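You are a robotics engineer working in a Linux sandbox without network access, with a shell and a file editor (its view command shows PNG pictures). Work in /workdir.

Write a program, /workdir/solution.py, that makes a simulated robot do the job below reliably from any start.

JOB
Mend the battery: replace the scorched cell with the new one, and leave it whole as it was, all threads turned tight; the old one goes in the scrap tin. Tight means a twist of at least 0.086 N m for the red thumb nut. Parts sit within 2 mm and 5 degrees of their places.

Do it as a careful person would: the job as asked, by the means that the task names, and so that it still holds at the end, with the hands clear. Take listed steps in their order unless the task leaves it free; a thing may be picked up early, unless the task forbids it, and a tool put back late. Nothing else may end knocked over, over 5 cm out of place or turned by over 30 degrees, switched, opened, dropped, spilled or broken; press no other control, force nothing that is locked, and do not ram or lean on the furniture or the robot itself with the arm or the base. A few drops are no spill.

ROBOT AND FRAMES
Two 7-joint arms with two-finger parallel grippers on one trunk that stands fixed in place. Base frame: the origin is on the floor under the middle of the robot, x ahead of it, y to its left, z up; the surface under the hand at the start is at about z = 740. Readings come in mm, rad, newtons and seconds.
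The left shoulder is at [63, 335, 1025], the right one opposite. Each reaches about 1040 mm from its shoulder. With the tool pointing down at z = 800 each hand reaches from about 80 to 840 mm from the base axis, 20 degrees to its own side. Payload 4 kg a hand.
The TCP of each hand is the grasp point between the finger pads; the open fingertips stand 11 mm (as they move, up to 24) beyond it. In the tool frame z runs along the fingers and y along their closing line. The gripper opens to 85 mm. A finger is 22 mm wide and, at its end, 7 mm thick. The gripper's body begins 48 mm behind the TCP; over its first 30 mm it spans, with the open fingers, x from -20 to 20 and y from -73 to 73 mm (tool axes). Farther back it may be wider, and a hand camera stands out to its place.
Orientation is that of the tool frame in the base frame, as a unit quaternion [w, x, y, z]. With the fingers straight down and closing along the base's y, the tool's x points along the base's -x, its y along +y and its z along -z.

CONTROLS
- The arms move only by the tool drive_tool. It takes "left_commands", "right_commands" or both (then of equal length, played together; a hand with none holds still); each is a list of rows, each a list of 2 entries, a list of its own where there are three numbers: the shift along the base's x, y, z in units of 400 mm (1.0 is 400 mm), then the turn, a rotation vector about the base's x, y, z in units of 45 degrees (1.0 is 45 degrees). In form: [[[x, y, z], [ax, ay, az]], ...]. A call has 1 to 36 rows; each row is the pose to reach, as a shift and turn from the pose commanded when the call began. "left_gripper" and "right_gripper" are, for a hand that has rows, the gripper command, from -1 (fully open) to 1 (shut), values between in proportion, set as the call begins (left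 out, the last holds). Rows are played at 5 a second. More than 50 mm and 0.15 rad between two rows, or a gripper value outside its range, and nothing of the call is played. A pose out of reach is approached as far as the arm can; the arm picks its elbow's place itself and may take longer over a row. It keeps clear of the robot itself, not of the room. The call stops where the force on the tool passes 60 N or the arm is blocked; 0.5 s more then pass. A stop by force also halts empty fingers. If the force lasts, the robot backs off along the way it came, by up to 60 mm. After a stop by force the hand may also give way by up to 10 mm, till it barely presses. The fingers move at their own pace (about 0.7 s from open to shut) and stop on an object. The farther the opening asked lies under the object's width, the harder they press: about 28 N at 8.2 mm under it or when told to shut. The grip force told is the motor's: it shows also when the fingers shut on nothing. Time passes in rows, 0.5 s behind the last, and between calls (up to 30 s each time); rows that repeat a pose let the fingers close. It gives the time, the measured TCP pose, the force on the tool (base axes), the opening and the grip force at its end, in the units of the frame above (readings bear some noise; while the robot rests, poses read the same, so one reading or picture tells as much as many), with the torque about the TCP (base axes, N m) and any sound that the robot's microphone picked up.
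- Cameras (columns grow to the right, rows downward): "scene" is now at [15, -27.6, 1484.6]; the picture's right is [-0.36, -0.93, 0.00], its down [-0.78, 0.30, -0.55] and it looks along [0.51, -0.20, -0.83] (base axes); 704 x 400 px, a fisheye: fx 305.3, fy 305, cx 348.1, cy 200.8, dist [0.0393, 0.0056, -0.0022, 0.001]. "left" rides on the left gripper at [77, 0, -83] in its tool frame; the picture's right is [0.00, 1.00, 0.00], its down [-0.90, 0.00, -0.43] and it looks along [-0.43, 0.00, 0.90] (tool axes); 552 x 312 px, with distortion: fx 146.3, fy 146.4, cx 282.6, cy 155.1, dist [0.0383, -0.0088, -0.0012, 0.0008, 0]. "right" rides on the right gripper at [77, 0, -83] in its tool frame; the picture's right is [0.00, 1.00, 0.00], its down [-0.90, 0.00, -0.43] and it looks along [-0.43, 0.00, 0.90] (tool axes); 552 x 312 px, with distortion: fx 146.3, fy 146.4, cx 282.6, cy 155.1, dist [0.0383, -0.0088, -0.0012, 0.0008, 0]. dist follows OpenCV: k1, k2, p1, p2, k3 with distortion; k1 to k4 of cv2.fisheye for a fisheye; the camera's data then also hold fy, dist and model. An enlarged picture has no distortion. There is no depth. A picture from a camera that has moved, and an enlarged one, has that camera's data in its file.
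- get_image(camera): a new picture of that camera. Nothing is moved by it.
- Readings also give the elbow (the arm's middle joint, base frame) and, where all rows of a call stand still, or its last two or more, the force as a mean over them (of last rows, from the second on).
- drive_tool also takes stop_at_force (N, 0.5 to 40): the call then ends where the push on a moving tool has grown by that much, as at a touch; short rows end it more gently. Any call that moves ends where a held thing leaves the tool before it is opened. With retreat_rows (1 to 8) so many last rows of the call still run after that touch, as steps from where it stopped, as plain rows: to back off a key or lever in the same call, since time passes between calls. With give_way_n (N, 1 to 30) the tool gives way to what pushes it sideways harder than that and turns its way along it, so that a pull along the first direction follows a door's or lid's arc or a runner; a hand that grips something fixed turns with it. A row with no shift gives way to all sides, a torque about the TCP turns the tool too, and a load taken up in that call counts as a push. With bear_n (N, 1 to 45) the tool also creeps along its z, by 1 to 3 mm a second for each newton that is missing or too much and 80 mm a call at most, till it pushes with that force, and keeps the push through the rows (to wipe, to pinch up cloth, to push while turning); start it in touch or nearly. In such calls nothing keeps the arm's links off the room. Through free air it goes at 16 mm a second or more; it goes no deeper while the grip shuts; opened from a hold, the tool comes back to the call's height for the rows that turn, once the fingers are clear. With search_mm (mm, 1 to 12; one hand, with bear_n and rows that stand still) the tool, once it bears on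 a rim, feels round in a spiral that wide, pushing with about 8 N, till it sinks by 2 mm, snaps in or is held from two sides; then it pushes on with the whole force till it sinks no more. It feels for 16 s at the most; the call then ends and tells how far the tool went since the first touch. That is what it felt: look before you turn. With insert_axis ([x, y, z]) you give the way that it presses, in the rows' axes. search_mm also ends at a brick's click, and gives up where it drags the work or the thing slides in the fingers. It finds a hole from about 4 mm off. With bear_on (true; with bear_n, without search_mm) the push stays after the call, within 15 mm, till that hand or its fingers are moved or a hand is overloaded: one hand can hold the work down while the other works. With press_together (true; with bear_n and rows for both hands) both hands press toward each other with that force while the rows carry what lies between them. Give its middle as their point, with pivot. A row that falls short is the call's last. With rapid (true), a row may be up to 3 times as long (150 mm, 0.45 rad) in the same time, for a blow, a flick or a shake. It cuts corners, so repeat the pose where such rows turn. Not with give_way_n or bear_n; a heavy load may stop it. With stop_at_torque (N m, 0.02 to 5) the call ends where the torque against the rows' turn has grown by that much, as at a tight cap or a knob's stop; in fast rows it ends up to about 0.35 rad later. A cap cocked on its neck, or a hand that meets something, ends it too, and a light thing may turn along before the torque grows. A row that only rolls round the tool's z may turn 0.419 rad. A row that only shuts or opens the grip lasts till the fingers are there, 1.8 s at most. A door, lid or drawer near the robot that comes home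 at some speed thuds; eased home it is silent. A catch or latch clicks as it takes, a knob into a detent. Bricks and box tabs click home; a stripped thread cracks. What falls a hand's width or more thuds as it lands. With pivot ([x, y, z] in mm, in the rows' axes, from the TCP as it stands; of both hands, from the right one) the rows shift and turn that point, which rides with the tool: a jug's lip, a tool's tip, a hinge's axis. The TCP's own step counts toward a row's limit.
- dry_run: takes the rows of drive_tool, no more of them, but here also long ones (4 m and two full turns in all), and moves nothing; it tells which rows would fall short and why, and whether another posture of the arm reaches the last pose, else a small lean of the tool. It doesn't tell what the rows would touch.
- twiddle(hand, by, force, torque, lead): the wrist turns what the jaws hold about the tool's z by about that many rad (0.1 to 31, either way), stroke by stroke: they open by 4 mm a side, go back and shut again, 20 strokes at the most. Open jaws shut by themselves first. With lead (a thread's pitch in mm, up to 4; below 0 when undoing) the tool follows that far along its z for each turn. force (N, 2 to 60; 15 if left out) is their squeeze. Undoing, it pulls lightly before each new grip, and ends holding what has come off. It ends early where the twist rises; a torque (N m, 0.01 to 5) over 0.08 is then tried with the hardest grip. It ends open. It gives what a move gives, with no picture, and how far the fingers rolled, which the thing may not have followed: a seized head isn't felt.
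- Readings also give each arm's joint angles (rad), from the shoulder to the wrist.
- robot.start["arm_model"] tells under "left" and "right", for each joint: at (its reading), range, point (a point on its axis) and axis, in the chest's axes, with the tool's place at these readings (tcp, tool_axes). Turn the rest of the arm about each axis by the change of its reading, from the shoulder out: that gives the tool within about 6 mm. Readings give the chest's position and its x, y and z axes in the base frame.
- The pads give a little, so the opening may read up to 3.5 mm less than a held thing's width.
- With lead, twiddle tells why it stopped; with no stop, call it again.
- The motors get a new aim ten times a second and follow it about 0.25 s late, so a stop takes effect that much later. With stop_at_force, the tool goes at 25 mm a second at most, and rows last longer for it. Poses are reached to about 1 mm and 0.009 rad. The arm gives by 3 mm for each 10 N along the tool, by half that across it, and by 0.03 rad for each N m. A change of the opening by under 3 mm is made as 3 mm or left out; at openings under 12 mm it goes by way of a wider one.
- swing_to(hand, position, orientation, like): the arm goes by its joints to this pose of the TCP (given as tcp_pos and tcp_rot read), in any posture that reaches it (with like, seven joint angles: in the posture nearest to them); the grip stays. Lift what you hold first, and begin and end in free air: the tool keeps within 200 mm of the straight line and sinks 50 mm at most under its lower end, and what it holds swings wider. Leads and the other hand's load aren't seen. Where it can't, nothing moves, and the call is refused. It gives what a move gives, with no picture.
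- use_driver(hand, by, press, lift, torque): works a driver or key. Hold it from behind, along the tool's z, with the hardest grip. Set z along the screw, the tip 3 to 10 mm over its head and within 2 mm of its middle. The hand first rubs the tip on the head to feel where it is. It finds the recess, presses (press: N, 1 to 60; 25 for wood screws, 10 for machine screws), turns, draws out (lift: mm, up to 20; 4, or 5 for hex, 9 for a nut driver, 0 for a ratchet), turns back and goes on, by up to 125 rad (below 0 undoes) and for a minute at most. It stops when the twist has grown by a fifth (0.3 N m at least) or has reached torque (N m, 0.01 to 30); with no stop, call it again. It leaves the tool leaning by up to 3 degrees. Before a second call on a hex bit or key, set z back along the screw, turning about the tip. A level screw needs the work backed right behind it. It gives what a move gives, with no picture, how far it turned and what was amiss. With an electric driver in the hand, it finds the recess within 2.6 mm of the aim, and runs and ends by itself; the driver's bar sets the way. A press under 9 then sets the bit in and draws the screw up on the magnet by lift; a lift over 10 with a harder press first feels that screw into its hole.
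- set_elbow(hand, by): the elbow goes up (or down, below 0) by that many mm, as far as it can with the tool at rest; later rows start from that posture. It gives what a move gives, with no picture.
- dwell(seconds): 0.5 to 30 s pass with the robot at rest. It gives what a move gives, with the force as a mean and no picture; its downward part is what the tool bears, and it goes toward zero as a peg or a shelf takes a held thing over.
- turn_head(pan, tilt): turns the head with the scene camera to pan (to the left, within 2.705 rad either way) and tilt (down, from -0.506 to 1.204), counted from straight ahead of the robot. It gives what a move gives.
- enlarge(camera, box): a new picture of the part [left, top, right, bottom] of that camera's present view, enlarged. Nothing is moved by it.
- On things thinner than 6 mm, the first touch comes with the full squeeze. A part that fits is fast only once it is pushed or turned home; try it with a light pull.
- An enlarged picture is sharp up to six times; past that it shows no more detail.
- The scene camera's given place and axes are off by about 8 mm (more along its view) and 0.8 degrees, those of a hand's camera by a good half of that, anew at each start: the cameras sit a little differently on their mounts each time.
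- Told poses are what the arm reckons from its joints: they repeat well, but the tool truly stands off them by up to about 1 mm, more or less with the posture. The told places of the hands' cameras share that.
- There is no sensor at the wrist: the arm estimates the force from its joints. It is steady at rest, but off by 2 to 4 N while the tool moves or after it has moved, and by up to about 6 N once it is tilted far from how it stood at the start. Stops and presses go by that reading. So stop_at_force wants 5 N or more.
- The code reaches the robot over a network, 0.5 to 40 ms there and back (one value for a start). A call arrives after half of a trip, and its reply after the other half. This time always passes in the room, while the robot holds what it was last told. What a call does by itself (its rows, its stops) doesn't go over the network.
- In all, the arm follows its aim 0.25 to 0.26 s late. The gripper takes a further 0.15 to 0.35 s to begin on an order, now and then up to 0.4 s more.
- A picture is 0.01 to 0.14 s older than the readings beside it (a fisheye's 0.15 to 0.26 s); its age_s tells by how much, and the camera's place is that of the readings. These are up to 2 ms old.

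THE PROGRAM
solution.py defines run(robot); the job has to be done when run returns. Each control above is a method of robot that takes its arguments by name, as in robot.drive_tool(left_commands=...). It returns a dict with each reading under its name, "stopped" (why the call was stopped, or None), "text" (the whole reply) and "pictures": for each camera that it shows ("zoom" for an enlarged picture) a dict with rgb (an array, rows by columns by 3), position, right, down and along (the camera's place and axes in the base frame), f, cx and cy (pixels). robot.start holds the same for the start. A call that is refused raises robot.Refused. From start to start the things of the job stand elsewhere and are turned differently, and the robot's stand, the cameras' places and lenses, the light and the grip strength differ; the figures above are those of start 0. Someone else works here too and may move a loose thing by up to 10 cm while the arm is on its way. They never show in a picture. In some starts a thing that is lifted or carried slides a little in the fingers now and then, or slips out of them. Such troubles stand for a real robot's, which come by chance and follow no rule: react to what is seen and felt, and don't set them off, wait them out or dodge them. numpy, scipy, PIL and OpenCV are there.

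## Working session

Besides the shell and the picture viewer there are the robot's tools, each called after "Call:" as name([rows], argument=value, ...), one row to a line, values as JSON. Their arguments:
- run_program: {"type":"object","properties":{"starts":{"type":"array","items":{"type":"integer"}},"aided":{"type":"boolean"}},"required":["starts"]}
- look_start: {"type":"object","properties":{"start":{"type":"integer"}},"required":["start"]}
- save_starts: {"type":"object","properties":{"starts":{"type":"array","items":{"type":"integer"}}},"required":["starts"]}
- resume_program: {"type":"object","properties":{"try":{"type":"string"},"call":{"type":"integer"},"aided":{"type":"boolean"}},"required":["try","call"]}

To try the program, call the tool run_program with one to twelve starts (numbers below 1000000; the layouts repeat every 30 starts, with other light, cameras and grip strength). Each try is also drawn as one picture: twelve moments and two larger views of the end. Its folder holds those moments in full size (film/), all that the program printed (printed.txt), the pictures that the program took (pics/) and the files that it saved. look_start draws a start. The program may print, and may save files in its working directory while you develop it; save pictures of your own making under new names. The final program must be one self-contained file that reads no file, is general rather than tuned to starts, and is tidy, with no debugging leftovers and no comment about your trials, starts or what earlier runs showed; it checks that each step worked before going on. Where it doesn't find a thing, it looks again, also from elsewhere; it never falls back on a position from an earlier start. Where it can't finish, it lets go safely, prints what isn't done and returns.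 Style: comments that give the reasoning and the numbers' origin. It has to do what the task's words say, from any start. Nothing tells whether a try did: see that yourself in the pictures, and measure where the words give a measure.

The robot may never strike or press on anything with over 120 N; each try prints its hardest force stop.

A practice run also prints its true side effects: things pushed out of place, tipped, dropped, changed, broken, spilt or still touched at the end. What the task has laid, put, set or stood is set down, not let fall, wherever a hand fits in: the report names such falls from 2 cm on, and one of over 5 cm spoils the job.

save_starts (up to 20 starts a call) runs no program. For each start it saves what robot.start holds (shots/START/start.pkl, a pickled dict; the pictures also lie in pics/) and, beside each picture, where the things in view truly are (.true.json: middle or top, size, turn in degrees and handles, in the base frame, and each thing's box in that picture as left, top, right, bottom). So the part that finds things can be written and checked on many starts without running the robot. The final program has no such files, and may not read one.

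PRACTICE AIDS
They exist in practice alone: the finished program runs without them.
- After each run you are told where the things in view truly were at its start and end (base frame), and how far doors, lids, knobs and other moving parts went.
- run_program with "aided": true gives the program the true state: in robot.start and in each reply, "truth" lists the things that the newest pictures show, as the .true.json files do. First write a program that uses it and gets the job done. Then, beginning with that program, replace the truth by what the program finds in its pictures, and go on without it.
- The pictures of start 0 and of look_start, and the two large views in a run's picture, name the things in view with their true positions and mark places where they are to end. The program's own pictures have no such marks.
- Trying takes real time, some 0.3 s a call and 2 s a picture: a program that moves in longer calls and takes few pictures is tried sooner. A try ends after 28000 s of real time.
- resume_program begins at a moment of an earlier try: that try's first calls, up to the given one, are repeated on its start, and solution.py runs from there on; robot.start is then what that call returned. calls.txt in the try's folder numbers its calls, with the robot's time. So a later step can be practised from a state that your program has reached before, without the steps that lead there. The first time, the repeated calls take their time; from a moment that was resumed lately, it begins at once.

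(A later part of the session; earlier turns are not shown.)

View /workdir/v/a.png

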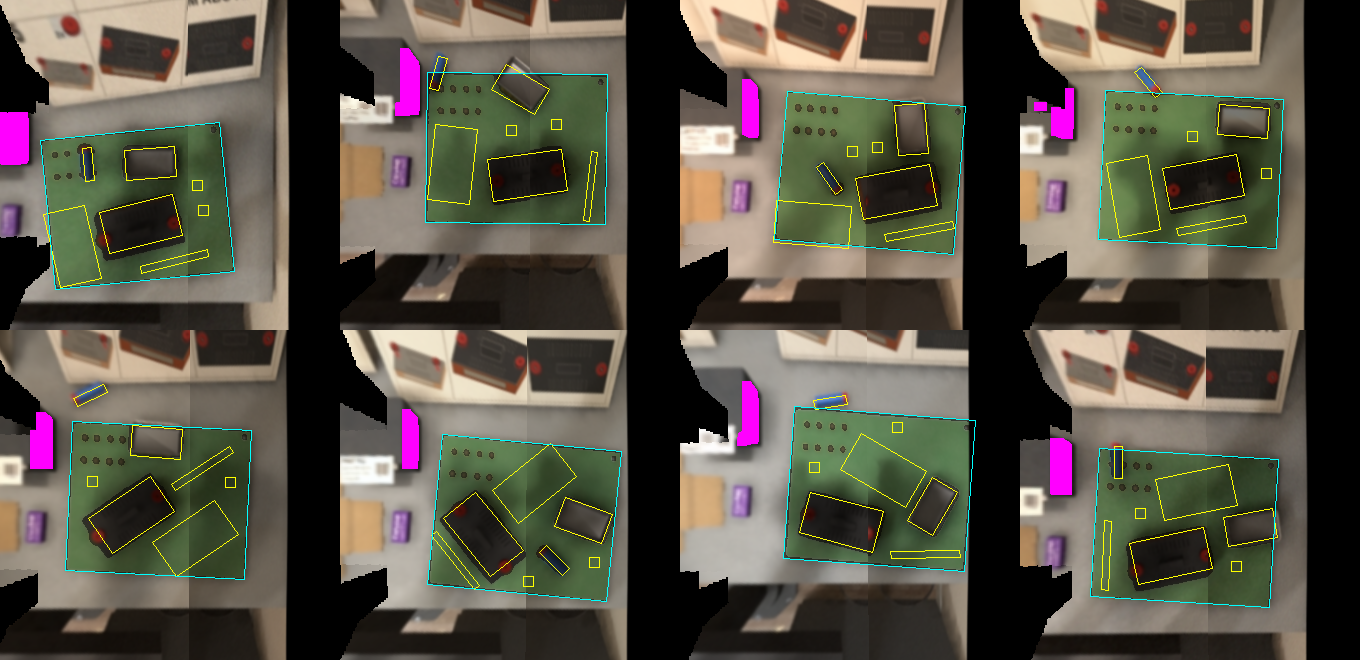

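```bash
cd /workdir; ls; ls src dev; cat src/a_head.py
```

```text
dev
pics
runs
shots
solution.py
src
start0
v
dev:
am.py
kin.py
m.py
mont.py
pre.py
t1.py
t2.py
topview.py
vt.py
xlib.py

src:
a_head.py
b_see.py
c_map.py
"""Mend the battery: open the case, swap the scorched cell for the new one, close it tight.

The right hand does the work and its camera does all the seeing; the left hand holds the case
down while the old cell is pulled out. Lengths are in mm, angles in degrees unless said otherwise.
"""
import cv2
import numpy as np
from scipy.optimize import least_squares
from scipy.spatial.transform import Rotation

# Heights in the base frame, from the bench and the sizes of the parts.
TABLE_Z = 740.0
BOARD_Z = 750.0                 # the green kit board is 10 thick
PEG_Z = BOARD_Z + 6             # the wooden pegs on it
FEEDER_Z = TABLE_Z + 76         # the dark label feeder left of the board
CELL_Z = BOARD_Z + 15           # axis of a cell in its slot
BAR_Z = BOARD_Z + 25            # underside of the clamp bar on its posts
RIM_Z = BOARD_Z + 33            # rim of the case, underside of the lid
LID_TOP_Z = RIM_Z + 4
STUD_Z = BOARD_Z + 44           # tips of the two threaded studs
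HANDLE_Z = RIM_Z + 28           # top of the lid's handle

STUDS = (-62.0, 62.0)           # along the case, from its middle
SLOTS = (-36.0, 0.0, 36.0)
PITCH = 0.8                     # M5 thread
UP = np.array([0.0, 0.0, 1.0])


class Trouble(Exception):
    """A step did not work and could not be put right."""


# ---------------------------------------------------------------- geometry

def turned(vector):
    """Rotation matrix of a rotation vector in rad."""
    return Rotation.from_rotvec(vector).as_matrix()


def about(axis, degrees):
    return turned(np.radians(degrees) * np.asarray(axis, float))


def wrap(degrees, period=360):
    return (degrees + period / 2) % period - period / 2


class Pose:
    """A place and a set of axes (the columns), of a part or of the tool."""

    def __init__(self, at, axes):
        self.at = np.array(at, float)
        self.axes = np.array(axes, float)

    @staticmethod
    def flat(x, y, z, yaw):
        return Pose([x, y, z], about(UP, yaw))

    def __call__(self, points):
        return np.asarray(points, float) @ self.axes.T + self.at

    def __mul__(self, other):
        return Pose(self(other.at), self.axes @ other.axes)

    def inverse(self):
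        return Pose(-self.at @ self.axes, self.axes.T)

    def shifted(self, by):
        return Pose(self.at + by, self.axes)

    def raised(self, by):
        return self.shifted(by * UP)

    @property
    def yaw(self):
        """Heading of the y axis less 90 degrees: the tool and a flat part both read plainly."""
        return np.degrees(np.arctan2(-self.axes[0, 1], self.axes[1, 1]))

    @property
    def tilt(self):
        return np.degrees(np.arccos(min(1.0, abs(self.axes[2, 2]))))


def hand_down(x, y, z, yaw):
    """Tool pointing straight down. At yaw 0 the camera is on the robot's side, at 90 on the right."""
    return Pose([x, y, z], about(UP, yaw) @ np.diag([-1.0, 1.0, -1.0]))


def box(xs, ys, zs):
    return np.array([[x, y, z] for x in xs for y in ys for z in zs], float)


def prism(length, width, height, corner=0.0):
    """Points that span an upright body with rounded corners, its foot's middle at the origin."""
    angle = np.radians(np.arange(7.5, 360, 15))
    round_ = np.stack([np.cos(angle), np.sin(angle)], 1)
    ring = np.unique(np.sign(round_) * [length / 2 - corner, width / 2 - corner] + corner * round_, axis=0)
    return np.array([[x, y, z] for x, y in ring for z in (0.0, height)])


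def tip_reach(opening):
    """How far the fingertips stand beyond the TCP: 11 when open, 24 when shut (links 57 long)."""
    return np.sqrt(57.15 ** 2 - (opening / 2 - 5) ** 2) - 32.1


def finger_blocks(opening, margin=0.0):
    """Convex blocks (tool frame) that cover each finger: its pad, then the links up to the body."""
    inner, tip, m = opening / 2, tip_reach(opening), margin
    blocks = []
    for side in (-1, 1):
        pad = box((-11 - m, 11 + m), (inner - m, inner + 7 + m), (tip + m, tip - 38))
        links = np.vstack([box((-11 - m, 11 + m), (inner - m, inner + 8 + m), (tip - 16,)),
                           box((-16 - m, 16 + m), (inner - m, inner + 26 + m), (tip - 46,)),
                           box((-20 - m, 20 + m), (inner - m, 66 + opening / 12 + m), (-52,))])
        blocks += [pad * [1, side, 1], links * [1, side, 1]]
    return blocks
```

```bash
cd /workdir; cat src/b_see.py
```

```text
# ---------------------------------------------------------------- seeing

def colours(rgb):
    """Colour classes of pixels. Differences are taken per unit of brightness, so shade does not
    matter; each bound lies between what the parts and their surroundings give in any light."""
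    r, g, b = rgb[..., 0], rgb[..., 1], rgb[..., 2]
    total = r + g + b + 30
    green = g - np.maximum(r, b) > 0.015 * total
    blue = (b - r > 0.05 * total) & (g > r) & ~green
    warm = r - g > 0.14 * total
    red = (r - g > 0.25 * total) & (g - b < 0.22 * (r - b))
    grey = ~(green | blue | warm)
    return dict(green=green, blue=blue, warm=warm, red=red, grey=grey, cell=blue | red,
                white=grey & (total > 330), burnt=warm | (grey & (total < 230)))


class Part:
    """A part: the convex body that the camera sees, its colour class, and how it is gripped
    (height of the TCP over the part's origin, and the part's width between the fingers)."""

    def __init__(self, name, points, colour, top, grip=0.0, width=0.0, foot=0.0):
        self.name, self.points, self.colour = name, points, colour
        self.top, self.foot, self.grip, self.width = top, foot, grip, width
        self.size = np.ptp(points, axis=0)
        self.middle = (points.max(0) + points.min(0)) / 2


# Origins lie in the middle of the underside; a cell's is its centre, with x toward the red + end.
# The grip heights keep the fingertips (24.3 beyond the TCP) 1.5 to 3.7 over what the part rests on.
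ROD = prism(18, 18, 65, 9)[:, [2, 0, 1]] - [32.5, 0, 0]
KNURL = prism(21.7, 21.7, 7.8, 10.85) + [0, 0, 4]       # the nut's disc stands on a 4 high collar
CASE = Part("case", prism(150, 84, 33), "warm", top=44)
LID = Part("lid", prism(150, 84, 4), "grey", top=28, grip=32, width=14)
BAR = Part("clamp bar", prism(138, 14, 8), "white", top=8, grip=26, width=14)
NUTS = [Part(name, KNURL, "warm", top=12, grip=25.8, width=21.5) for name in ("left nut", "right nut")]
TIN = Part("scrap tin", prism(100, 60, 22, 8), "grey", top=22)
NEW_CELL = Part("new cell", ROD, "cell", top=9, grip=19, width=18, foot=-9)
OLD_CELL = Part("scorched cell", ROD, "burnt", top=9, grip=19, width=18, foot=-9)


class View:
    """An undistorted picture of the hand camera, with the tool's pose at the time."""

    def __init__(self, picture, tool, opening, mount):
        self.rgb = cv2.GaussianBlur(picture["rgb"].astype(np.float32), (0, 0), 0.8)
        self.told = Pose(picture["position"], np.array([picture[k] for k in ("right", "down", "along")]).T)
        self.f, self.centre = picture["f"], np.array([picture["cx"], picture["cy"]])
        self.tool, self.opening = tool, opening
        self.hiding = []            # point sets of bodies that stand in front, such as a held part
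        self.remount(mount)

    def remount(self, mount):
        """Correct the camera's told pose by its error on the mount (shift and turn, tool axes)."""
        axes = self.tool.axes
        self.camera = Pose(self.told.at + axes @ mount[:3], turned(axes @ mount[3:]) @ self.told.axes)

    def project(self, points):
        seen = (points - self.camera.at) @ self.camera.axes
        return seen[..., :2] / np.maximum(seen[..., 2:], 1.0) * self.f + self.centre

    def depth(self, points):
        return (points - self.camera.at) @ self.camera.axes[:, 2]

    def open_part(self, margin):
        """Mask of the pixels that neither the gripper nor a held part covers."""
        mask = np.ones(self.rgb.shape[:2], np.float32)
        body = box((-40, 20 + margin), (-75, 75), (-70, -46 + margin))
        for block in [self.tool(b) for b in finger_blocks(self.opening, margin) + [body]] + self.hiding:
            cv2.fillConvexPoly(mask, cv2.convexHull(self.project(block).round().astype(np.int32)), 0)
        return mask

    def sample(self, image, pixels):
        pixels = pixels.astype(np.float32)
        return cv2.remap(image, pixels[..., 0], pixels[..., 1], cv2.INTER_LINEAR, borderValue=0)


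def outline(view, points):
    """Points on the outline of a convex body, about 120 in all, with their outward directions."""
    pixels = view.project(points)
    order = cv2.convexHull(pixels.astype(np.float32), returnPoints=False)[:, 0]
    ahead = np.roll(order, -1)
    sides = pixels[ahead] - pixels[order]
    lengths = np.linalg.norm(sides, axis=1)
    ends = np.cumsum(lengths)
    way = (np.arange(120) + 0.5) / 120 * ends[-1]
    side = np.searchsorted(ends, way)
    back = ((ends[side] - way) / lengths[side])[:, None]
    on_body = points[ahead[side]] * (1 - back) + points[order[side]] * back
    normals = sides[side][:, ::-1] * [1, -1] / lengths[side][:, None]
    normals *= np.sign(np.sum(normals * (view.project(on_body) - pixels.mean(0)), axis=1))[:, None]
    return on_body, normals


def find_edges(view, part, pose, span, margin):
    """Look across the part's expected outline, `span` to either side, for the steepest step from
    its colour to another. Gives the outline points that have one (part frame), their outward
    directions, the pixels found, and how many outline points were in plain view."""
    points, normals = outline(view, pose(part.points))
    pixels = view.project(points)
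    half = int(np.clip(span * view.f / np.median(view.depth(points)), 2, 60)) + 3
    steps = np.arange(-half, half + 1)
    lines = pixels[:, None] + steps[None, :, None] * normals[:, None]
    rgb = view.sample(view.rgb, lines)
    free = view.sample(view.open_part(margin), lines) > 0.99
    inside = colours(rgb)[part.colour]
    slope = np.linalg.norm(rgb[:, 2:] - rgb[:, :-2], axis=2)[:, 1:-1]
    plain = free[:, :-4] & free[:, 4:]
    peak = (slope >= np.roll(slope, 1, 1)) & (slope >= np.roll(slope, -1, 1))
    score = (slope * (peak & plain & inside[:, :-4] & ~inside[:, 4:]))[:, 1:-1]
    best = score.argmax(1) + 1
    row = np.arange(len(points))
    left, top, right = slope[row, best - 1], slope[row, best], slope[row, best + 1]
    offset = steps[best + 2] + (left - right) / np.minimum(2 * (left - 2 * top + right), -1e-6)
    visible = plain[:, half - 2]
    found = visible & (score.max(1) > 6)        # grain alone gives steps of 2 to 4 grey levels
    return (pose.inverse()(points[found]), normals[found],
            (pixels + offset[:, None] * normals)[found], visible.sum())


def misfit(view, pose, edges):
    """Distances in mm between the posed outline and the edges found."""
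    local, normals, pixels, _ = edges
    points = pose(local)
    return np.sum((view.project(points) - pixels) * normals, axis=1) * view.depth(points) / view.f


def nudged(pose, step):
    return pose * Pose(step[:3], turned(np.radians(step[3:])))


# How far a pose may stray from its first guess: along and about the part's x, y, z (0: not at all).
FLAT = (30, 30, 0, 0, 0, 30)
UPRIGHT_ROUND = (30, 30, 0, 0, 0, 0)


def fit(part, guess, views, slack=FLAT, span=6.0):
    """Move a pose until the part's outline lies on the edges in the views. Gives the pose and the
    share of the visible outline that lies on an edge."""
    slack = np.array(slack, float)
    free = slack > 0
    step = np.zeros(6)
    for width in [span, span] + [w for w in (5.0, 2.5, 1.2) if w < span] + [1.2]:
        edges = [find_edges(v, part, nudged(guess, step), width, 1.5) for v in views]

        def residuals(values):
            step[free] = values
            pose = nudged(guess, step)
            # The guess weighs as much as one edge point that is good to 0.5 mm.
            return np.concatenate([misfit(v, pose, e) for v, e in zip(views, edges)]
                                  + [0.5 * values / slack[free]])

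        step[free] = least_squares(residuals, step[free], loss="cauchy", f_scale=width / 4, max_nfev=12).x
    pose = nudged(guess, step)
    hits = sum(np.sum(np.abs(misfit(v, pose, e)) < 0.4 + 0.7 * v.depth(pose.at) / v.f)
               for v, e in zip(views, edges))
    return pose, hits / max(sum(e[3] for e in edges), 30 * len(views))


def fit_mount(views, lid):
    """The camera's error on its mount, from views of the closed case taken with the hand turned
    and raised: only the true mount lets one lid and its two nuts explain them all."""
    def bodies(values):
        pose = nudged(lid, [values[6], values[7], 0, 0, 0, values[8]])
        return [(LID, pose)] + [(NUTS[i], pose * Pose.flat(*values[9 + 2 * i:11 + 2 * i] + [stud, 0], 4, 0))
                                for i, stud in enumerate(STUDS)]

    def residuals(values):
        mount = np.r_[values[:3], np.radians(values[3:6])]
        out = [values * 0.5 / ([5] * 3 + [0.5] * 3 + [30] * 3 + [1] * 4)]
        for view, found in zip(views, edges):
            view.remount(mount)
            out += [misfit(view, pose, e) * (1 if part is LID else 0.5)
                    for (part, pose), e in zip(bodies(values), found)]
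        return np.concatenate(out)

    values = np.zeros(13)
    for width in (14.0, 9.0, 5.0, 2.5, 1.2):
        edges = [[find_edges(v, part, pose, width, 1 + width / 2) for part, pose in bodies(values)] for v in views]
        values = least_squares(residuals, values, loss="cauchy", f_scale=width / 4, max_nfev=15).x
        errors = np.abs(residuals(values)[13:])
    return np.r_[values[:3], np.radians(values[3:6])], bodies(values)[0][1], np.median(errors)
```

```bash
cd /workdir; cat src/c_map.py; cat dev/vt.py
```

```text
# ---------------------------------------------------------------- the bench from above

CELL_MM = 2.0       # grid of the maps; it spans all that the right hand reaches on its side
GRID = np.stack(np.meshgrid(np.arange(160, 820, CELL_MM), np.arange(-820, -140, CELL_MM), indexing="ij"), -1)


def from_above(views, z):
    """Colours on GRID at height z, each from the view that looks down on it most steeply,
    and the mask of what was seen at all."""
    points = np.dstack([GRID, np.full(GRID.shape[:2], z)])
    rgb = np.zeros(points.shape, np.float32)
    nearest = np.full(GRID.shape[:2], np.inf)
    for view in views:
        pixels = view.project(points)
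        away = np.linalg.norm(GRID - view.camera.at[:2], axis=2)
        take = (view.sample(view.open_part(5), pixels) > 0.99) & (away < nearest)
        rgb[take], nearest[take] = view.sample(view.rgb, pixels)[take], away[take]
    return rgb, np.isfinite(nearest)


def outside_by(points, pose, size):
    """Distance of points (x, y) from a rectangle of that size round the pose; 0 inside."""
    local = (points - pose.at[:2]) @ about(UP, pose.yaw)[:2, :2]
    return np.linalg.norm(np.maximum(np.abs(local) - np.asarray(size[:2]) / 2, 0), axis=-1)


def stamp(size, yaw, reach):
    """The same distance on a small grid, for use as a filter kernel."""
    steps = CELL_MM * np.arange(-int(reach / CELL_MM), int(reach / CELL_MM) + 1)
    return outside_by(np.stack(np.meshgrid(steps, steps, indexing="ij"), -1), Pose.flat(0, 0, 0, yaw), size)


def best_spots(score, yaws, count, apart):
    """The highest entries of score[yaw, x, y] that lie at least `apart` from one another."""
    top, which = score.max(0), score.argmax(0)
    spots = []
    for _ in range(count):
        spot = np.unravel_index(top.argmax(), top.shape)
        spots.append((top[spot], *GRID[spot], yaws[which[spot]]))
        top = np.where(np.linalg.norm(GRID - GRID[spot], axis=2) < apart, -np.inf, top)
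    return spots


class Bench:
    """What a survey shows: the green board, its bare patches, and where a part may be."""

    def __init__(self, views):
        self.views = views
        rgb, seen = from_above(views, BOARD_Z)
        green = colours(rgb)["green"] & seen
        _, labels, stats, _ = cv2.connectedComponentsWithStats(green.astype(np.uint8))
        big = 1 + np.flatnonzero(stats[1:, cv2.CC_STAT_AREA] > 600)
        if not len(big):
            raise Trouble("the green board is not in view")
        green = np.isin(labels, big)
        (x, y), size, yaw = cv2.minAreaRect(GRID[green].astype(np.float32))
        self.board = Pose.flat(x, y, BOARD_Z, wrap(yaw, 90))
        self.size = np.array(size if abs(wrap(yaw, 180)) <= 45 else size[::-1])
        self.beyond = outside_by(GRID, self.board, self.size)
        # A peg is only three pixels wide and leaves them greenish, so bare means plainly green.
        hue = (rgb[..., 1] - rgb[..., 0]) / (rgb.sum(2) + 30)
        self.bare = green & (hue > 0.45 * np.median(hue[green]))
        # The feeder is the dark thing left of the board.
        rgb, seen = from_above(views, TABLE_Z)
        light = rgb.sum(2)
        table = np.median(light[seen & (self.beyond > 4) & (self.beyond < 30)])
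        left = (GRID - self.board.at[:2]) @ self.board.axes[:2, 1] > self.size[1] / 2
        dark = seen & left & (light < 0.42 * table) & (GRID[..., 0] > x - 20)
        self.feeder = cv2.morphologyEx(dark.astype(np.uint8), cv2.MORPH_OPEN, np.ones((9, 9))) > 0

    def ground(self, x, y):
        return BOARD_Z if outside_by(np.array([x, y]), self.board, self.size) == 0 else TABLE_Z

    def heights(self, things, lying=None):
        """Height map with the known things on it. The leaflet leans back by 36 degrees from a foot
        at least 40 behind the board, and behind any part (`lying`: its points) that is there."""
        def behind(points):
            return (points[..., :2] - self.board.at[:2]) @ self.board.axes[:2, 0] - self.size[0] / 2

        foot = 40 if lying is None else max(40, behind(lying).max() + 2)
        heights = TABLE_Z + np.maximum(behind(GRID) - foot, 0) / np.tan(np.radians(36))
        heights[self.beyond < 1] = BOARD_Z
        heights[self.feeder] = np.maximum(heights[self.feeder], FEEDER_Z)
        for part, pose in things.items():
            under = outside_by(GRID, pose, part.size) < 2
            heights[under] = np.maximum(heights[under], pose.at[2] + part.top)
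        return heights

    def search(self, part, z, taken):
        """Likely poses of a part whose origin is at height z, best first, with their scores: its
        outline is to be filled with its colour and a band round it free of it."""
        rgb, seen = from_above(self.views, z + part.middle[2])
        classes = colours(rgb)
        if part in (LID, TIN):      # as grey as the table, so only the board tells anything
            match = np.where(classes["green"], 0.0, np.where(self.beyond > 0, 0.5, 1.0))
        else:
            match = classes["red" if part in NUTS else part.colour].astype(float)
        match = np.where(seen, match, 0.3).astype(np.float32)
        yaws = [0] if part in NUTS else np.arange(-180, 0, 5)
        score = []
        for yaw in yaws:
            away = stamp(part.size - 4, yaw, np.hypot(*part.size[:2]) / 2 + 14)
            body, band = away == 0, (away > 4) & (away < 12)
            score.append(cv2.filter2D(match, -1, body / body.sum() - band / band.sum()))
        allowed = self.beyond < 110
        for other, pose in taken.items():
            allowed &= outside_by(GRID, pose, other.size) > 4
        return [(value, Pose.flat(x, y, z, yaw))
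                for value, x, y, yaw in best_spots(np.where(allowed, score, -1), yaws, 3, 25) if value > 0.25]

    def free_spot(self, size, things, near, yaws):
        """A bare place on the board for a footprint of that size: as clear of the rest as can be
        (up to 12), and then close to `near`."""
        room = cv2.distanceTransform((self.bare | (self.beyond > 0) | self.rim()).astype(np.uint8), cv2.DIST_L2, 5)
        room = room * CELL_MM
        local = np.abs((GRID - self.board.at[:2]) @ self.board.axes[:2, :2])
        room = np.minimum(room, (self.size / 2 - local).min(2) + size[1] / 8 + 4)   # may overhang a little
        for part, pose in things.items():
            # The case creeps while its nuts are turned, and the fingers need room beside a cell.
            room = np.minimum(room, outside_by(GRID, pose, part.size) - {CASE: 14, NEW_CELL: 16}.get(part, 4))
        score = []
        for yaw in yaws:
            body = stamp(size, yaw, np.hypot(*size) / 2) == 0
            score.append(np.minimum(cv2.erode(room.astype(np.float32), body.astype(np.uint8)), 12))
        cost = 0.02 * np.linalg.norm(GRID - near[:2], axis=2)
        turn = 0.01 * np.abs(np.asarray(yaws) - np.median(yaws))[:, None, None]
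        value, x, y, yaw = best_spots(np.array(score) - cost - turn, yaws, 1, 0)[0]
        return Pose.flat(x, y, BOARD_Z, yaw), value

    def rim(self):
        """The board's blurred edge, which is not green but no obstacle either."""
        return outside_by(GRID, self.board, self.size - 12) > 0


def hand_points(opening):
    """Points all over the fingers, the gripper's body and the camera (tool frame)."""
    blocks = finger_blocks(opening) + [box((-40, 40), (-45, 45), (-78, -200)), box((40, 110), (-45, 45), (-62, -110))]
    share = np.linspace(0, 1, 7)[:, None, None, None]
    return np.vstack([(b[:, None] * share + b[None] * (1 - share)).reshape(-1, 3) for b in blocks])


def headroom(heights, points):
    """How far the lowest of the points stands over the height map; below 0 it would hit."""
    index = np.round((points[:, :2] - GRID[0, 0]) / CELL_MM).astype(int)
    index = np.clip(index, 0, np.array(heights.shape) - 1)
    return np.min(points[:, 2] - heights[index[:, 0], index[:, 1]])

import pickle, sys, time
exec(open('src/a_head.py').read()); exec(open('src/b_see.py').read())
np.set_printoptions(precision=2,suppress=True,linewidth=200)
def T(truth,name): return [t for t in truth if t['name']==name and 'centre' in t]
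def draw(v,items,margin=1.5):
    im=v.rgb[:,:,::-1].clip(0,255).astype(np.uint8).copy()
    m=v.open_part(margin); cs,_=cv2.findContours((m<.5).astype(np.uint8),cv2.RETR_LIST,cv2.CHAIN_APPROX_NONE); cv2.drawContours(im,cs,-1,(255,0,255),1)
    for part,pose in items:
        e=find_edges(v,part,pose,1.2,margin)
        for u in v.project(outline(v,pose(part.points))[0]): cv2.circle(im,tuple(int(a) for a in u.round()),0,(255,255,0),-1)
        for u in e[2]: cv2.circle(im,tuple(int(a) for a in u.round()),1,(0,255,255),-1)
    return im
def mont(ims,cols,out='v/a.png'):
    ims=list(ims)
    while len(ims)%cols: ims.append(np.zeros_like(ims[0]))
    cv2.imwrite(out,np.vstack([np.hstack(ims[i:i+cols]) for i in range(0,len(ims),cols)]))
exec(open('src/c_map.py').read())
def undist(p):
    if 'dist' not in p: return p
    K=np.array([[p['f'],0,p['cx']],[0,p['fy'],p['cy']],[0,0,1]]); K2=K.copy(); K2[1,1]=p['f']
    return dict(p,rgb=cv2.undistort(p['rgb'],K,np.array(p['dist']),None,K2))
def rect(im,pose,size,col):
    c=pose(box((-size[0]/2,size[0]/2),(-size[1]/2,size[1]/2),(0,))[[0,1,3,2]])[:,:2]
    cv2.polylines(im,[((c-GRID[0,0])/CELL_MM)[:,::-1].round().astype(np.int32)],True,col,1)
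```

```bash
cd /workdir; cat dev/xlib.py; cat dev/pre.py; cat dev/t1.py dev/t2.py
```

```text
_LOG=open('log.txt','w',buffering=1)
def log(*a): print(*a,file=_LOG)
import numpy as np, cv2, pickle, json
from scipy.spatial.transform import Rotation as Rot
np.set_printoptions(precision=2, suppress=True, linewidth=200)
DOWN = np.diag([-1.0, 1.0, -1.0])
def Rz(deg): return Rot.from_euler('z', deg, degrees=True).as_matrix()
def down(deg): return Rz(deg) @ DOWN
def qmat(q): return Rot.from_quat([q[1], q[2], q[3], q[0]]).as_matrix()
class X:
    def __init__(s, robot, hand='right'):
        s.r = robot; s.h = hand; s.last = robot.start; s.truth = robot.start.get('truth'); s.n=0; s.log=[]
        if hand+'_tcp_pos' not in s.last: s.take(robot.dwell(seconds=0.5))
    def take(s, r, tag=None):
        if s.h+'_tcp_pos' in r: s.last = r
        if r.get('truth'): s.truth = r['truth']
        if tag: s.show(tag, r)
        return r
    def show(s, tag, r):
        h = s.h
        R = s.R
        yaw = np.degrees(np.arctan2(-R[0,1], R[1,1]))
        extra = [l for l in r['text'].split('\n') if not l.startswith(('left_','right_','chest','head','time','right joints','stopped'))]
        log(f"[{tag}] t={r['time']} p={r[h+'_tcp_pos']} yaw={yaw:.1f} z={R[:2,2]*57.3} F={r[h+'_wrist_force']} T={r[h+'_torque']} w={r[h+'_grip_width']} gf={r[h+'_grip_force']} {'q='+str(r[h+'_joint angles'])+' el='+str(r[h+'_elbow']) if s.v else 'j7='+str(r[h+'_joint angles'][6])} {(r['stopped'] or '')[:90]} {extra or ''}")
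    v=True
    @property
    def q(s): return np.array(s.last[s.h+'_joint angles'], float)
    def swing(s, p, R, like=None):
        qq=Rot.from_matrix(R).as_quat(); kw={} if like is None else dict(like=[float(a) for a in like])
        return s.take(s.r.swing_to(hand=s.h, position=[float(a) for a in p], orientation=[float(a) for a in np.roll(qq,1)], **kw),'swing')
    def wrist(s, deg, dz=0):
        q=s.q; q[6]+=np.radians(deg)
        return s.swing(s.p+[0,0,dz], Rz(deg)@s.R, q)
    @property
    def p(s): return np.array(s.last[s.h+'_tcp_pos'], float)
    @property
    def R(s): return qmat(s.last[s.h+'_tcp_rot'])
    def rows(s, rows, grip=None, tag=None, **kw):
        a = {s.h+'_commands': [[list(map(float,np.array(d)/400)), list(map(float,np.array(w)/(np.pi/4)))] for d,w in rows]}
        if grip is not None: a[s.h+'_gripper'] = float(np.clip(1-2*grip/85,-1,1))
        return s.take(s.r.drive_tool(**a, **kw), tag)
    def go(s, p=None, R=None, grip=None, step=40, rstep=0.14, hold=1, tag='go', **kw):
        d = np.zeros(3) if p is None else np.array(p,float)-s.p
        w = np.zeros(3) if R is None else Rot.from_matrix(R @ s.R.T).as_rotvec()
        n = int(max(1, np.ceil(np.linalg.norm(d)/step), np.ceil(np.linalg.norm(w)/rstep)))
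        rows = [(d*(i+1)/n, w*(i+1)/n) for i in range(n)] + [(d,w)]*hold
        return s.rows(rows, grip, tag, **kw)
    def by(s, d, grip=None, step=40, hold=1, tag='by', **kw):
        d=np.array(d,float)
        n = int(max(1, np.ceil(np.linalg.norm(d)/step)))
        rows = [(d*(i+1)/n, np.zeros(3)) for i in range(n)] + [(d,np.zeros(3))]*hold
        return s.rows(rows, grip, tag, **kw)
    def grip(s, w, n=3):
        return s.rows([(np.zeros(3),np.zeros(3))]*n, w, 'grip')
    def pic(s, cam=None):
        r = s.take(s.r.get_image(camera=cam or s.h)); p=r['pictures'][cam or s.h]
        s.log.append((dict(p), s.p, s.R, r.get('truth'))); return p
    def zoom(s, box, cam=None):
        r = s.take(s.r.enlarge(camera=cam or s.h, box=[int(b) for b in box])); p=r['pictures']['zoom']
        s.log.append((dict(p), s.p, s.R, r.get('truth'))); return p
    def zoomat(s, P, half):
        R = s.R; C = s.p + R@[77,0,-83]
        d = R.T@(np.array(P)-C)
        v = np.array([d[1], d@[-.9028,0,-.43], d@[-.43,0,.9028]])
        u = v[:2]/v[2]*146.3+[282.6,155.1]
        u[0]=np.clip(u[0],half,552-half); u[1]=np.clip(u[1],half,312-half)
        return s.zoom([u[0]-half,u[1]-half,u[0]+half,u[1]+half])
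    def find(s, name):
        return [t for t in s.truth if t['name']==name]
    def tell(s):
        for t in s.truth:
            if not any(k in t['name'] for k in ('mailer','label','leaflet','frame')): log('   ', {k:v for k,v in t.items() if k!='box'})
    def dump(s): pickle.dump(s.log, open('log.pkl','wb'))
def roll(x, deg, dz=0, grip=None, step=0.41, hold=0, **kw):
    a=np.radians(deg); n=max(1,int(np.ceil(abs(a)/step)))
    rows=[(np.array([0,0,dz])*(i+1)/n, np.array([0,0,a])*(i+1)/n) for i in range(n)]
    return x.rows(rows+[rows[-1]]*hold, grip, 'roll', **kw)
def yawof(x): R=x.R; return np.degrees(np.arctan2(-R[0,1], R[1,1]))
def turn_to(x, psi, near=0.0):
    d=(psi-yawof(x)+180)%360-180
    j=x.q[6]+np.radians(d)
    d+=360*np.round((near-j)/(2*np.pi))
    if abs(d)>1: roll(x,d)
def short(x, names=('battery case','red thumb nut')):
    log('      ',[(t['name'][-4:],t['centre'],t['yaw'],t['tilt']) for t in x.truth if t['name'] in names and 'centre' in t])
def casepose(x):
    x.pic(); case = x.find('battery case')[0]; return np.array(case['centre']), case['yaw']
N=('battery case','scorched cell')
def at(x,p,psi,**k):
    x.go(p,down(psi),**k)
def bar_off(x):
    x.take(x.r.set_elbow(hand='right',by=200),'elbow')
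    c,yaw=casepose(x); c=c.astype(float)
    turn_to(x,yaw+180); at(x,[c[0],c[1],830],yaw+180,grip=26)
    at(x,[c[0],c[1],801],yaw+180); x.grip(0,1)
    x.by([0,0,35],step=8)
    at(x,[280,-500,835],90); at(x,[280,-500,774],90); x.by([0,0,-12], step=2, stop_at_force=8)
    x.grip(26,1); x.by([0,0,70]); 
    turn_to(x,yaw+270); at(x,[c[0],c[1],830],yaw+270,grip=27)
    log('-----')
    return c,yaw
exec(open('dev/vt.py').read())
NUT.points=prism(21.6,21.6,8,10.8)+[0,0,4]
D=[]
for s in (7,8,11,18,22,23,27,5):
    L=pickle.load(open(f'runs/017_start{s}/log.pkl','rb'))
    c=T(L[7][3],'battery case')[0]
    V=[View(L[i][0],Pose(L[i][1],L[i][2]),85,np.zeros(6)) for i in (5,7,8,10)]
    m,lid,err=fit_mount(V,Pose.flat(c['centre'][0]+3,c['centre'][1]-3,RIM_Z,c['yaw']+3))
    print(s,'mount',m[:3],np.degrees(m[3:]),'lid',lid.at[:2]-c['centre'][:2],round(lid.yaw-c['yaw'],2),'err %.3f'%err)
    N=[View(L[i][0],Pose(L[i][1],L[i][2]),30,m) for i in (12,13,14)]; n0=lid*Pose.flat(62,0,4,0); o=[]
    for v in N:
        p,q=fit(NUT,n0,[v],UPRIGHT_ROUND,span=3); o.append('%5.2f %5.2f q%.2f'%(*(p.at-n0.at)[:2],q))
    print('     nut',' | '.join(o))
    E=[find_edges(v,NUT,n0,2.5,1.5) for v in N]
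    def res(a):
        out=[]
        for v,e in zip(N,E):
            loc=e[0].copy(); loc[:,:2]*=a[2]/10.8; loc[:,2]=a[3]+(loc[:,2]-4)/8*(a[4]-a[3])
            out.append(misfit(v,n0.shifted([a[0],a[1],0]),(loc,)+e[1:]))
        return np.concatenate(out)
    r=least_squares(res,[0,0,10.8,4,12],loss='cauchy',f_scale=.3); print('     dims',r.x,np.median(abs(r.fun)))
exec(open('dev/vt.py').read())
ims=[]
for s in (7,8,11,18,22,23,27,5):
    L=pickle.load(open(f'runs/017_start{s}/log.pkl','rb'))
    tr={t['name']:t for l in L for t in l[3] if 'centre' in t}
    t0=time.time()
    S=[View(undist(L[i][0]),Pose(L[i][1],L[i][2]),85,np.zeros(6)) for i in (1,3)]
    B=Bench(S); h=B.search(LID,RIM_Z,{})
    V=[View(L[i][0],Pose(L[i][1],L[i][2]),85,np.zeros(6)) for i in (5,7,8,10)]
    g,q=fit(LID,h[0][1],V[:1],span=14)
    m,lid,err=fit_mount(V,g)
    for v in S: v.remount(m)
    B=Bench(S); W={CASE:lid.raised(-33)}
    e=lambda p,n,o=0:'%4.0f %4.0f %4.0f'%(*(p.at[:2]-tr[n]['centre'][:2]),wrap(p.yaw-tr[n]['yaw']-o,180))
    ht=B.search(TIN,BOARD_Z,W); W[TIN]=ht[0][1]; hc=B.search(NEW_CELL,759,W); W[NEW_CELL]=hc[0][1]
    print(s,'board',B.size,e(B.board,'green kit board',90),'| lid',[round(a,2) for a,_ in h],e(h[0][1],'battery case'),'q%.2f'%q,'| tin',[round(a,2) for a,_ in ht],e(ht[0][1],'scrap tin'),'| cell',[round(a,2) for a,_ in hc],e(hc[0][1],'cell',90))
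    im=from_above(S,BOARD_Z)[0][:,:,::-1].astype(np.uint8).copy(); im[B.feeder]=(255,0,255); im[~B.bare&(B.beyond==0)]//=2
    vals=[]
    for part,size in ((LID,(150,84)),(BAR,(138,40)),(NUTS[0],(44,44)),(NUTS[1],(44,44))):
        W[part],v=B.free_spot(size,W,lid.at,[0] if part in NUTS else lid.yaw+np.arange(-90,91,15)); vals.append(round(v,1))
    print('    park',vals,'t %.1f'%(time.time()-t0))
    for p,pose in W.items(): rect(im,pose,p.size,(0,255,255))
    rect(im,B.board,B.size,(255,255,0)); ims.append(im[::-1,::-1].copy())
mont(ims,4)
```

```bash
cd /workdir; ls runs shots start0 start0/pics | head -120; cat solution.py | tail -70; cat dev/kin.py dev/m.py dev/mont.py
```

```text
runs:
003_start2
004_start2
005_start2
006_start2
007_start2
007_start26
007_start6
008_start2
008_start26
009_start2
010_start2
011_start2
012_start2
013_start2
014_start2
015_start2
016_start2
017_start11
017_start18
017_start22
017_start23
017_start27
017_start5
017_start7
017_start8

shots:
0
1
10
11
12
13
14
15
16
17
18
19
2
20
21
22
23
24
25
26
27
28
29
3
4
5
6
7
8
9

start0:
pics

start0/pics:
000_left.json
000_left.png
000_right.json
000_right.png
000_scene.json
000_scene.png
def casepose(x):
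    x.pic(); case = x.find('battery case')[0]; return np.array(case['centre']), case['yaw']
N=('battery case','scorched cell')
def at(x,p,psi,**k):
    x.go(p,down(psi),**k)
def bar_off(x):
    x.take(x.r.set_elbow(hand='right',by=200),'elbow')
    c,yaw=casepose(x); c=c.astype(float)
    turn_to(x,yaw+180); at(x,[c[0],c[1],830],yaw+180,grip=26)
    at(x,[c[0],c[1],801],yaw+180); x.grip(0,1)
    x.by([0,0,35],step=8)
    at(x,[280,-500,835],90); at(x,[280,-500,774],90); x.by([0,0,-12], step=2, stop_at_force=8)
    x.grip(26,1); x.by([0,0,70]); 
    turn_to(x,yaw+270); at(x,[c[0],c[1],830],yaw+270,grip=27)
    log('-----')
    return c,yaw
class Kin:
    def __init__(s, m, chest):
        s.at=np.array(m['at']); s.pt=np.array(m['point'])+chest; s.ax=np.array(m['axis']); s.ax/=np.linalg.norm(s.ax,axis=1)[:,None]
        s.tcp=np.array(m['tcp'])+chest; s.R0=np.array(m['tool_axes']).T; s.lim=np.array(m['range'])
    def fk(s,q):
        R=np.eye(3); t=np.zeros(3); P=[];A=[]
        for i in range(7):
            P.append(R@s.pt[i]+t); A.append(R@s.ax[i])
            Ri=Rot.from_rotvec(s.ax[i]*(q[i]-s.at[i])).as_matrix()
            t=t+R@(s.pt[i]-Ri@s.pt[i]); R=R@Ri
        return R@s.tcp+t, R@s.R0, np.array(P), np.array(A)
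    def ik(s,p,R,q0,q3=0.0,w5=0.0):
        from scipy.optimize import least_squares
        def f(q):
            t,Rt,P,A=s.fk(q)
            return np.r_[(p-t), 300*Rot.from_matrix(R@Rt.T).as_rotvec(), q[2]-q3, w5*q[4]]
        r=least_squares(f,np.clip(q0,s.lim[:,0]+.01,s.lim[:,1]-.01),bounds=(s.lim[:,0],s.lim[:,1]))
        return r.x if np.abs(r.fun[:6]).max()<1 else None
def tilted(phi, tilt):
    h=np.array([np.cos(np.radians(phi)),np.sin(np.radians(phi)),0]); t=np.radians(tilt)
    z=-h*np.sin(t)-np.array([0,0,np.cos(t)]); xx=-h*np.cos(t)+np.array([0,0,np.sin(t)])
    return np.stack([xx,np.cross(z,xx),z],1)
def reach(w): return 11+np.sqrt(57.15**2-(w/2-5)**2)-43.1
def T(x,name): return [t for t in x.find(name) if 'centre' in t]
def slow(x,psi):
    d=psi-yawof(x); d=(d+180)%360-180 if abs(d)>200 else d
    roll(x,d,step=0.2)
def run(robot):
    x = X(robot); x.v=True
    L=X(robot,'left'); L.go([375,100,1060],tag=None); x.last=L.last
    x.pic()
    x.go([450,-450,1020],down(0)); slow(x,90); x.take(robot.set_elbow(hand='right',by=200),'elbow')
    seen={}
    for y in (-370,-510):
        at(x,[470,y,1020],90); x.pic()
        for t in x.truth:
            if 'centre' in t: seen[t['name']]=t
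        x.zoom([138,20,414,176]); 
    c=np.array(seen['battery case']['centre'],float); yaw=seen['battery case']['yaw']
    at(x,[c[0],c[1],930],90); x.zoomat(c,60)
    at(x,[c[0],c[1],845],90); x.pic(); x.zoomat(c,80)
    slow(x,180); x.zoomat(c,80); x.take(robot.set_elbow(hand='right',by=200),'elbow'); x.zoomat(c,80)
    slow(x,90); slow(x,0); x.zoomat(c,80)
    slow(x,90); slow(x,180)
    a=Rz(yaw)@[1,0,0]; s=c+62*a
    at(x,[s[0],s[1],835],180,grip=30); x.pic(); x.zoomat([s[0],s[1],793],26)
    roll(x,-180,step=0.2); x.zoomat([s[0],s[1],793],26); roll(x,180,step=0.2); x.zoomat([s[0],s[1],793],26)
    roll(x,-180,step=0.2); roll(x,180,step=0.2); roll(x,-180,step=0.41); roll(x,180,step=0.41)
    x.by([0,0,30],grip=0); slow(x,90); x.pic()
    for name in ('scrap tin','cell'):
        if name in seen:
            p=np.array(seen[name]['centre'],float)
            at(x,[p[0],p[1],880],90,grip=60); x.pic(); x.zoomat(p,60)
    x.dump()
class Kin:
    def __init__(s, m, chest):
        s.at=np.array(m['at']); s.pt=np.array(m['point'])+chest; s.ax=np.array(m['axis']); s.ax/=np.linalg.norm(s.ax,axis=1)[:,None]
        s.tcp=np.array(m['tcp'])+chest; s.R0=np.array(m['tool_axes']).T; s.lim=np.array(m['range'])
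    def fk(s,q):
        R=np.eye(3); t=np.zeros(3); P=[];A=[]
        for i in range(7):
            P.append(R@s.pt[i]+t); A.append(R@s.ax[i])
            Ri=Rot.from_rotvec(s.ax[i]*(q[i]-s.at[i])).as_matrix()
            t=t+R@(s.pt[i]-Ri@s.pt[i]); R=R@Ri
        return R@s.tcp+t, R@s.R0, np.array(P), np.array(A)
    def ik(s,p,R,q0,q3=0.0,w5=0.0):
        from scipy.optimize import least_squares
        def f(q):
            t,Rt,P,A=s.fk(q)
            return np.r_[(p-t), 300*Rot.from_matrix(R@Rt.T).as_rotvec(), q[2]-q3, w5*q[4]]
        r=least_squares(f,np.clip(q0,s.lim[:,0]+.01,s.lim[:,1]-.01),bounds=(s.lim[:,0],s.lim[:,1]))
        return r.x if np.abs(r.fun[:6]).max()<1 else None
def tilted(phi, tilt):
    h=np.array([np.cos(np.radians(phi)),np.sin(np.radians(phi)),0]); t=np.radians(tilt)
    z=-h*np.sin(t)-np.array([0,0,np.cos(t)]); xx=-h*np.cos(t)+np.array([0,0,np.sin(t)])
    return np.stack([xx,np.cross(z,xx),z],1)
def reach(w): return 11+np.sqrt(57.15**2-(w/2-5)**2)-43.1
def T(x,name): return [t for t in x.find(name) if 'centre' in t]
def slow(x,psi):
    d=psi-yawof(x); d=(d+180)%360-180 if abs(d)>200 else d
    roll(x,d,step=0.2)
def run(robot):
    x = X(robot); x.v=True
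    L=X(robot,'left'); L.go([375,100,1060],tag=None); x.last=L.last
    x.pic()
    x.go([450,-450,1020],down(0)); slow(x,90); x.take(robot.set_elbow(hand='right',by=200),'elbow')
    seen={}
    for y in (-370,-510):
        at(x,[470,y,1020],90); x.pic()
        for t in x.truth:
            if 'centre' in t: seen[t['name']]=t
        x.zoom([138,20,414,176]); 
    c=np.array(seen['battery case']['centre'],float); yaw=seen['battery case']['yaw']
    at(x,[c[0],c[1],930],90); x.zoomat(c,60)
    at(x,[c[0],c[1],845],90); x.pic(); x.zoomat(c,80)
    slow(x,180); x.zoomat(c,80); x.take(robot.set_elbow(hand='right',by=200),'elbow'); x.zoomat(c,80)
    slow(x,90); slow(x,0); x.zoomat(c,80)
    slow(x,90); slow(x,180)
    a=Rz(yaw)@[1,0,0]; s=c+62*a
    at(x,[s[0],s[1],835],180,grip=30); x.pic(); x.zoomat([s[0],s[1],793],26)
    roll(x,-180,step=0.2); x.zoomat([s[0],s[1],793],26); roll(x,180,step=0.2); x.zoomat([s[0],s[1],793],26)
    roll(x,-180,step=0.2); roll(x,180,step=0.2); roll(x,-180,step=0.41); roll(x,180,step=0.41)
    x.by([0,0,30],grip=0); slow(x,90); x.pic()
    for name in ('scrap tin','cell'):
        if name in seen:
            p=np.array(seen[name]['centre'],float)
            at(x,[p[0],p[1],880],90,grip=60); x.pic(); x.zoomat(p,60)
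    x.dump()
import sys, cv2, numpy as np
# usage: mont.py out cols cell files...
out, cols, cell = sys.argv[1], int(sys.argv[2]), int(sys.argv[3])
ims=[]
for f in sys.argv[4:]:
    im=cv2.imread(f); s=cell/max(im.shape[:2]); im=cv2.resize(im,None,fx=s,fy=s,interpolation=cv2.INTER_AREA if s<1 else cv2.INTER_CUBIC)
    cv2.putText(im,'/'.join(f.split('/')[1::2])[-28:],(3,14),cv2.FONT_HERSHEY_SIMPLEX,0.45,(0,255,255),1); ims.append(im)
H=max(i.shape[0] for i in ims)
ims=[cv2.copyMakeBorder(i,0,H-i.shape[0],0,cell-i.shape[1],0) for i in ims]
while len(ims)%cols: ims.append(np.zeros_like(ims[0]))
cv2.imwrite(out,np.vstack([np.hstack(ims[i:i+cols]) for i in range(0,len(ims),cols)]))
```

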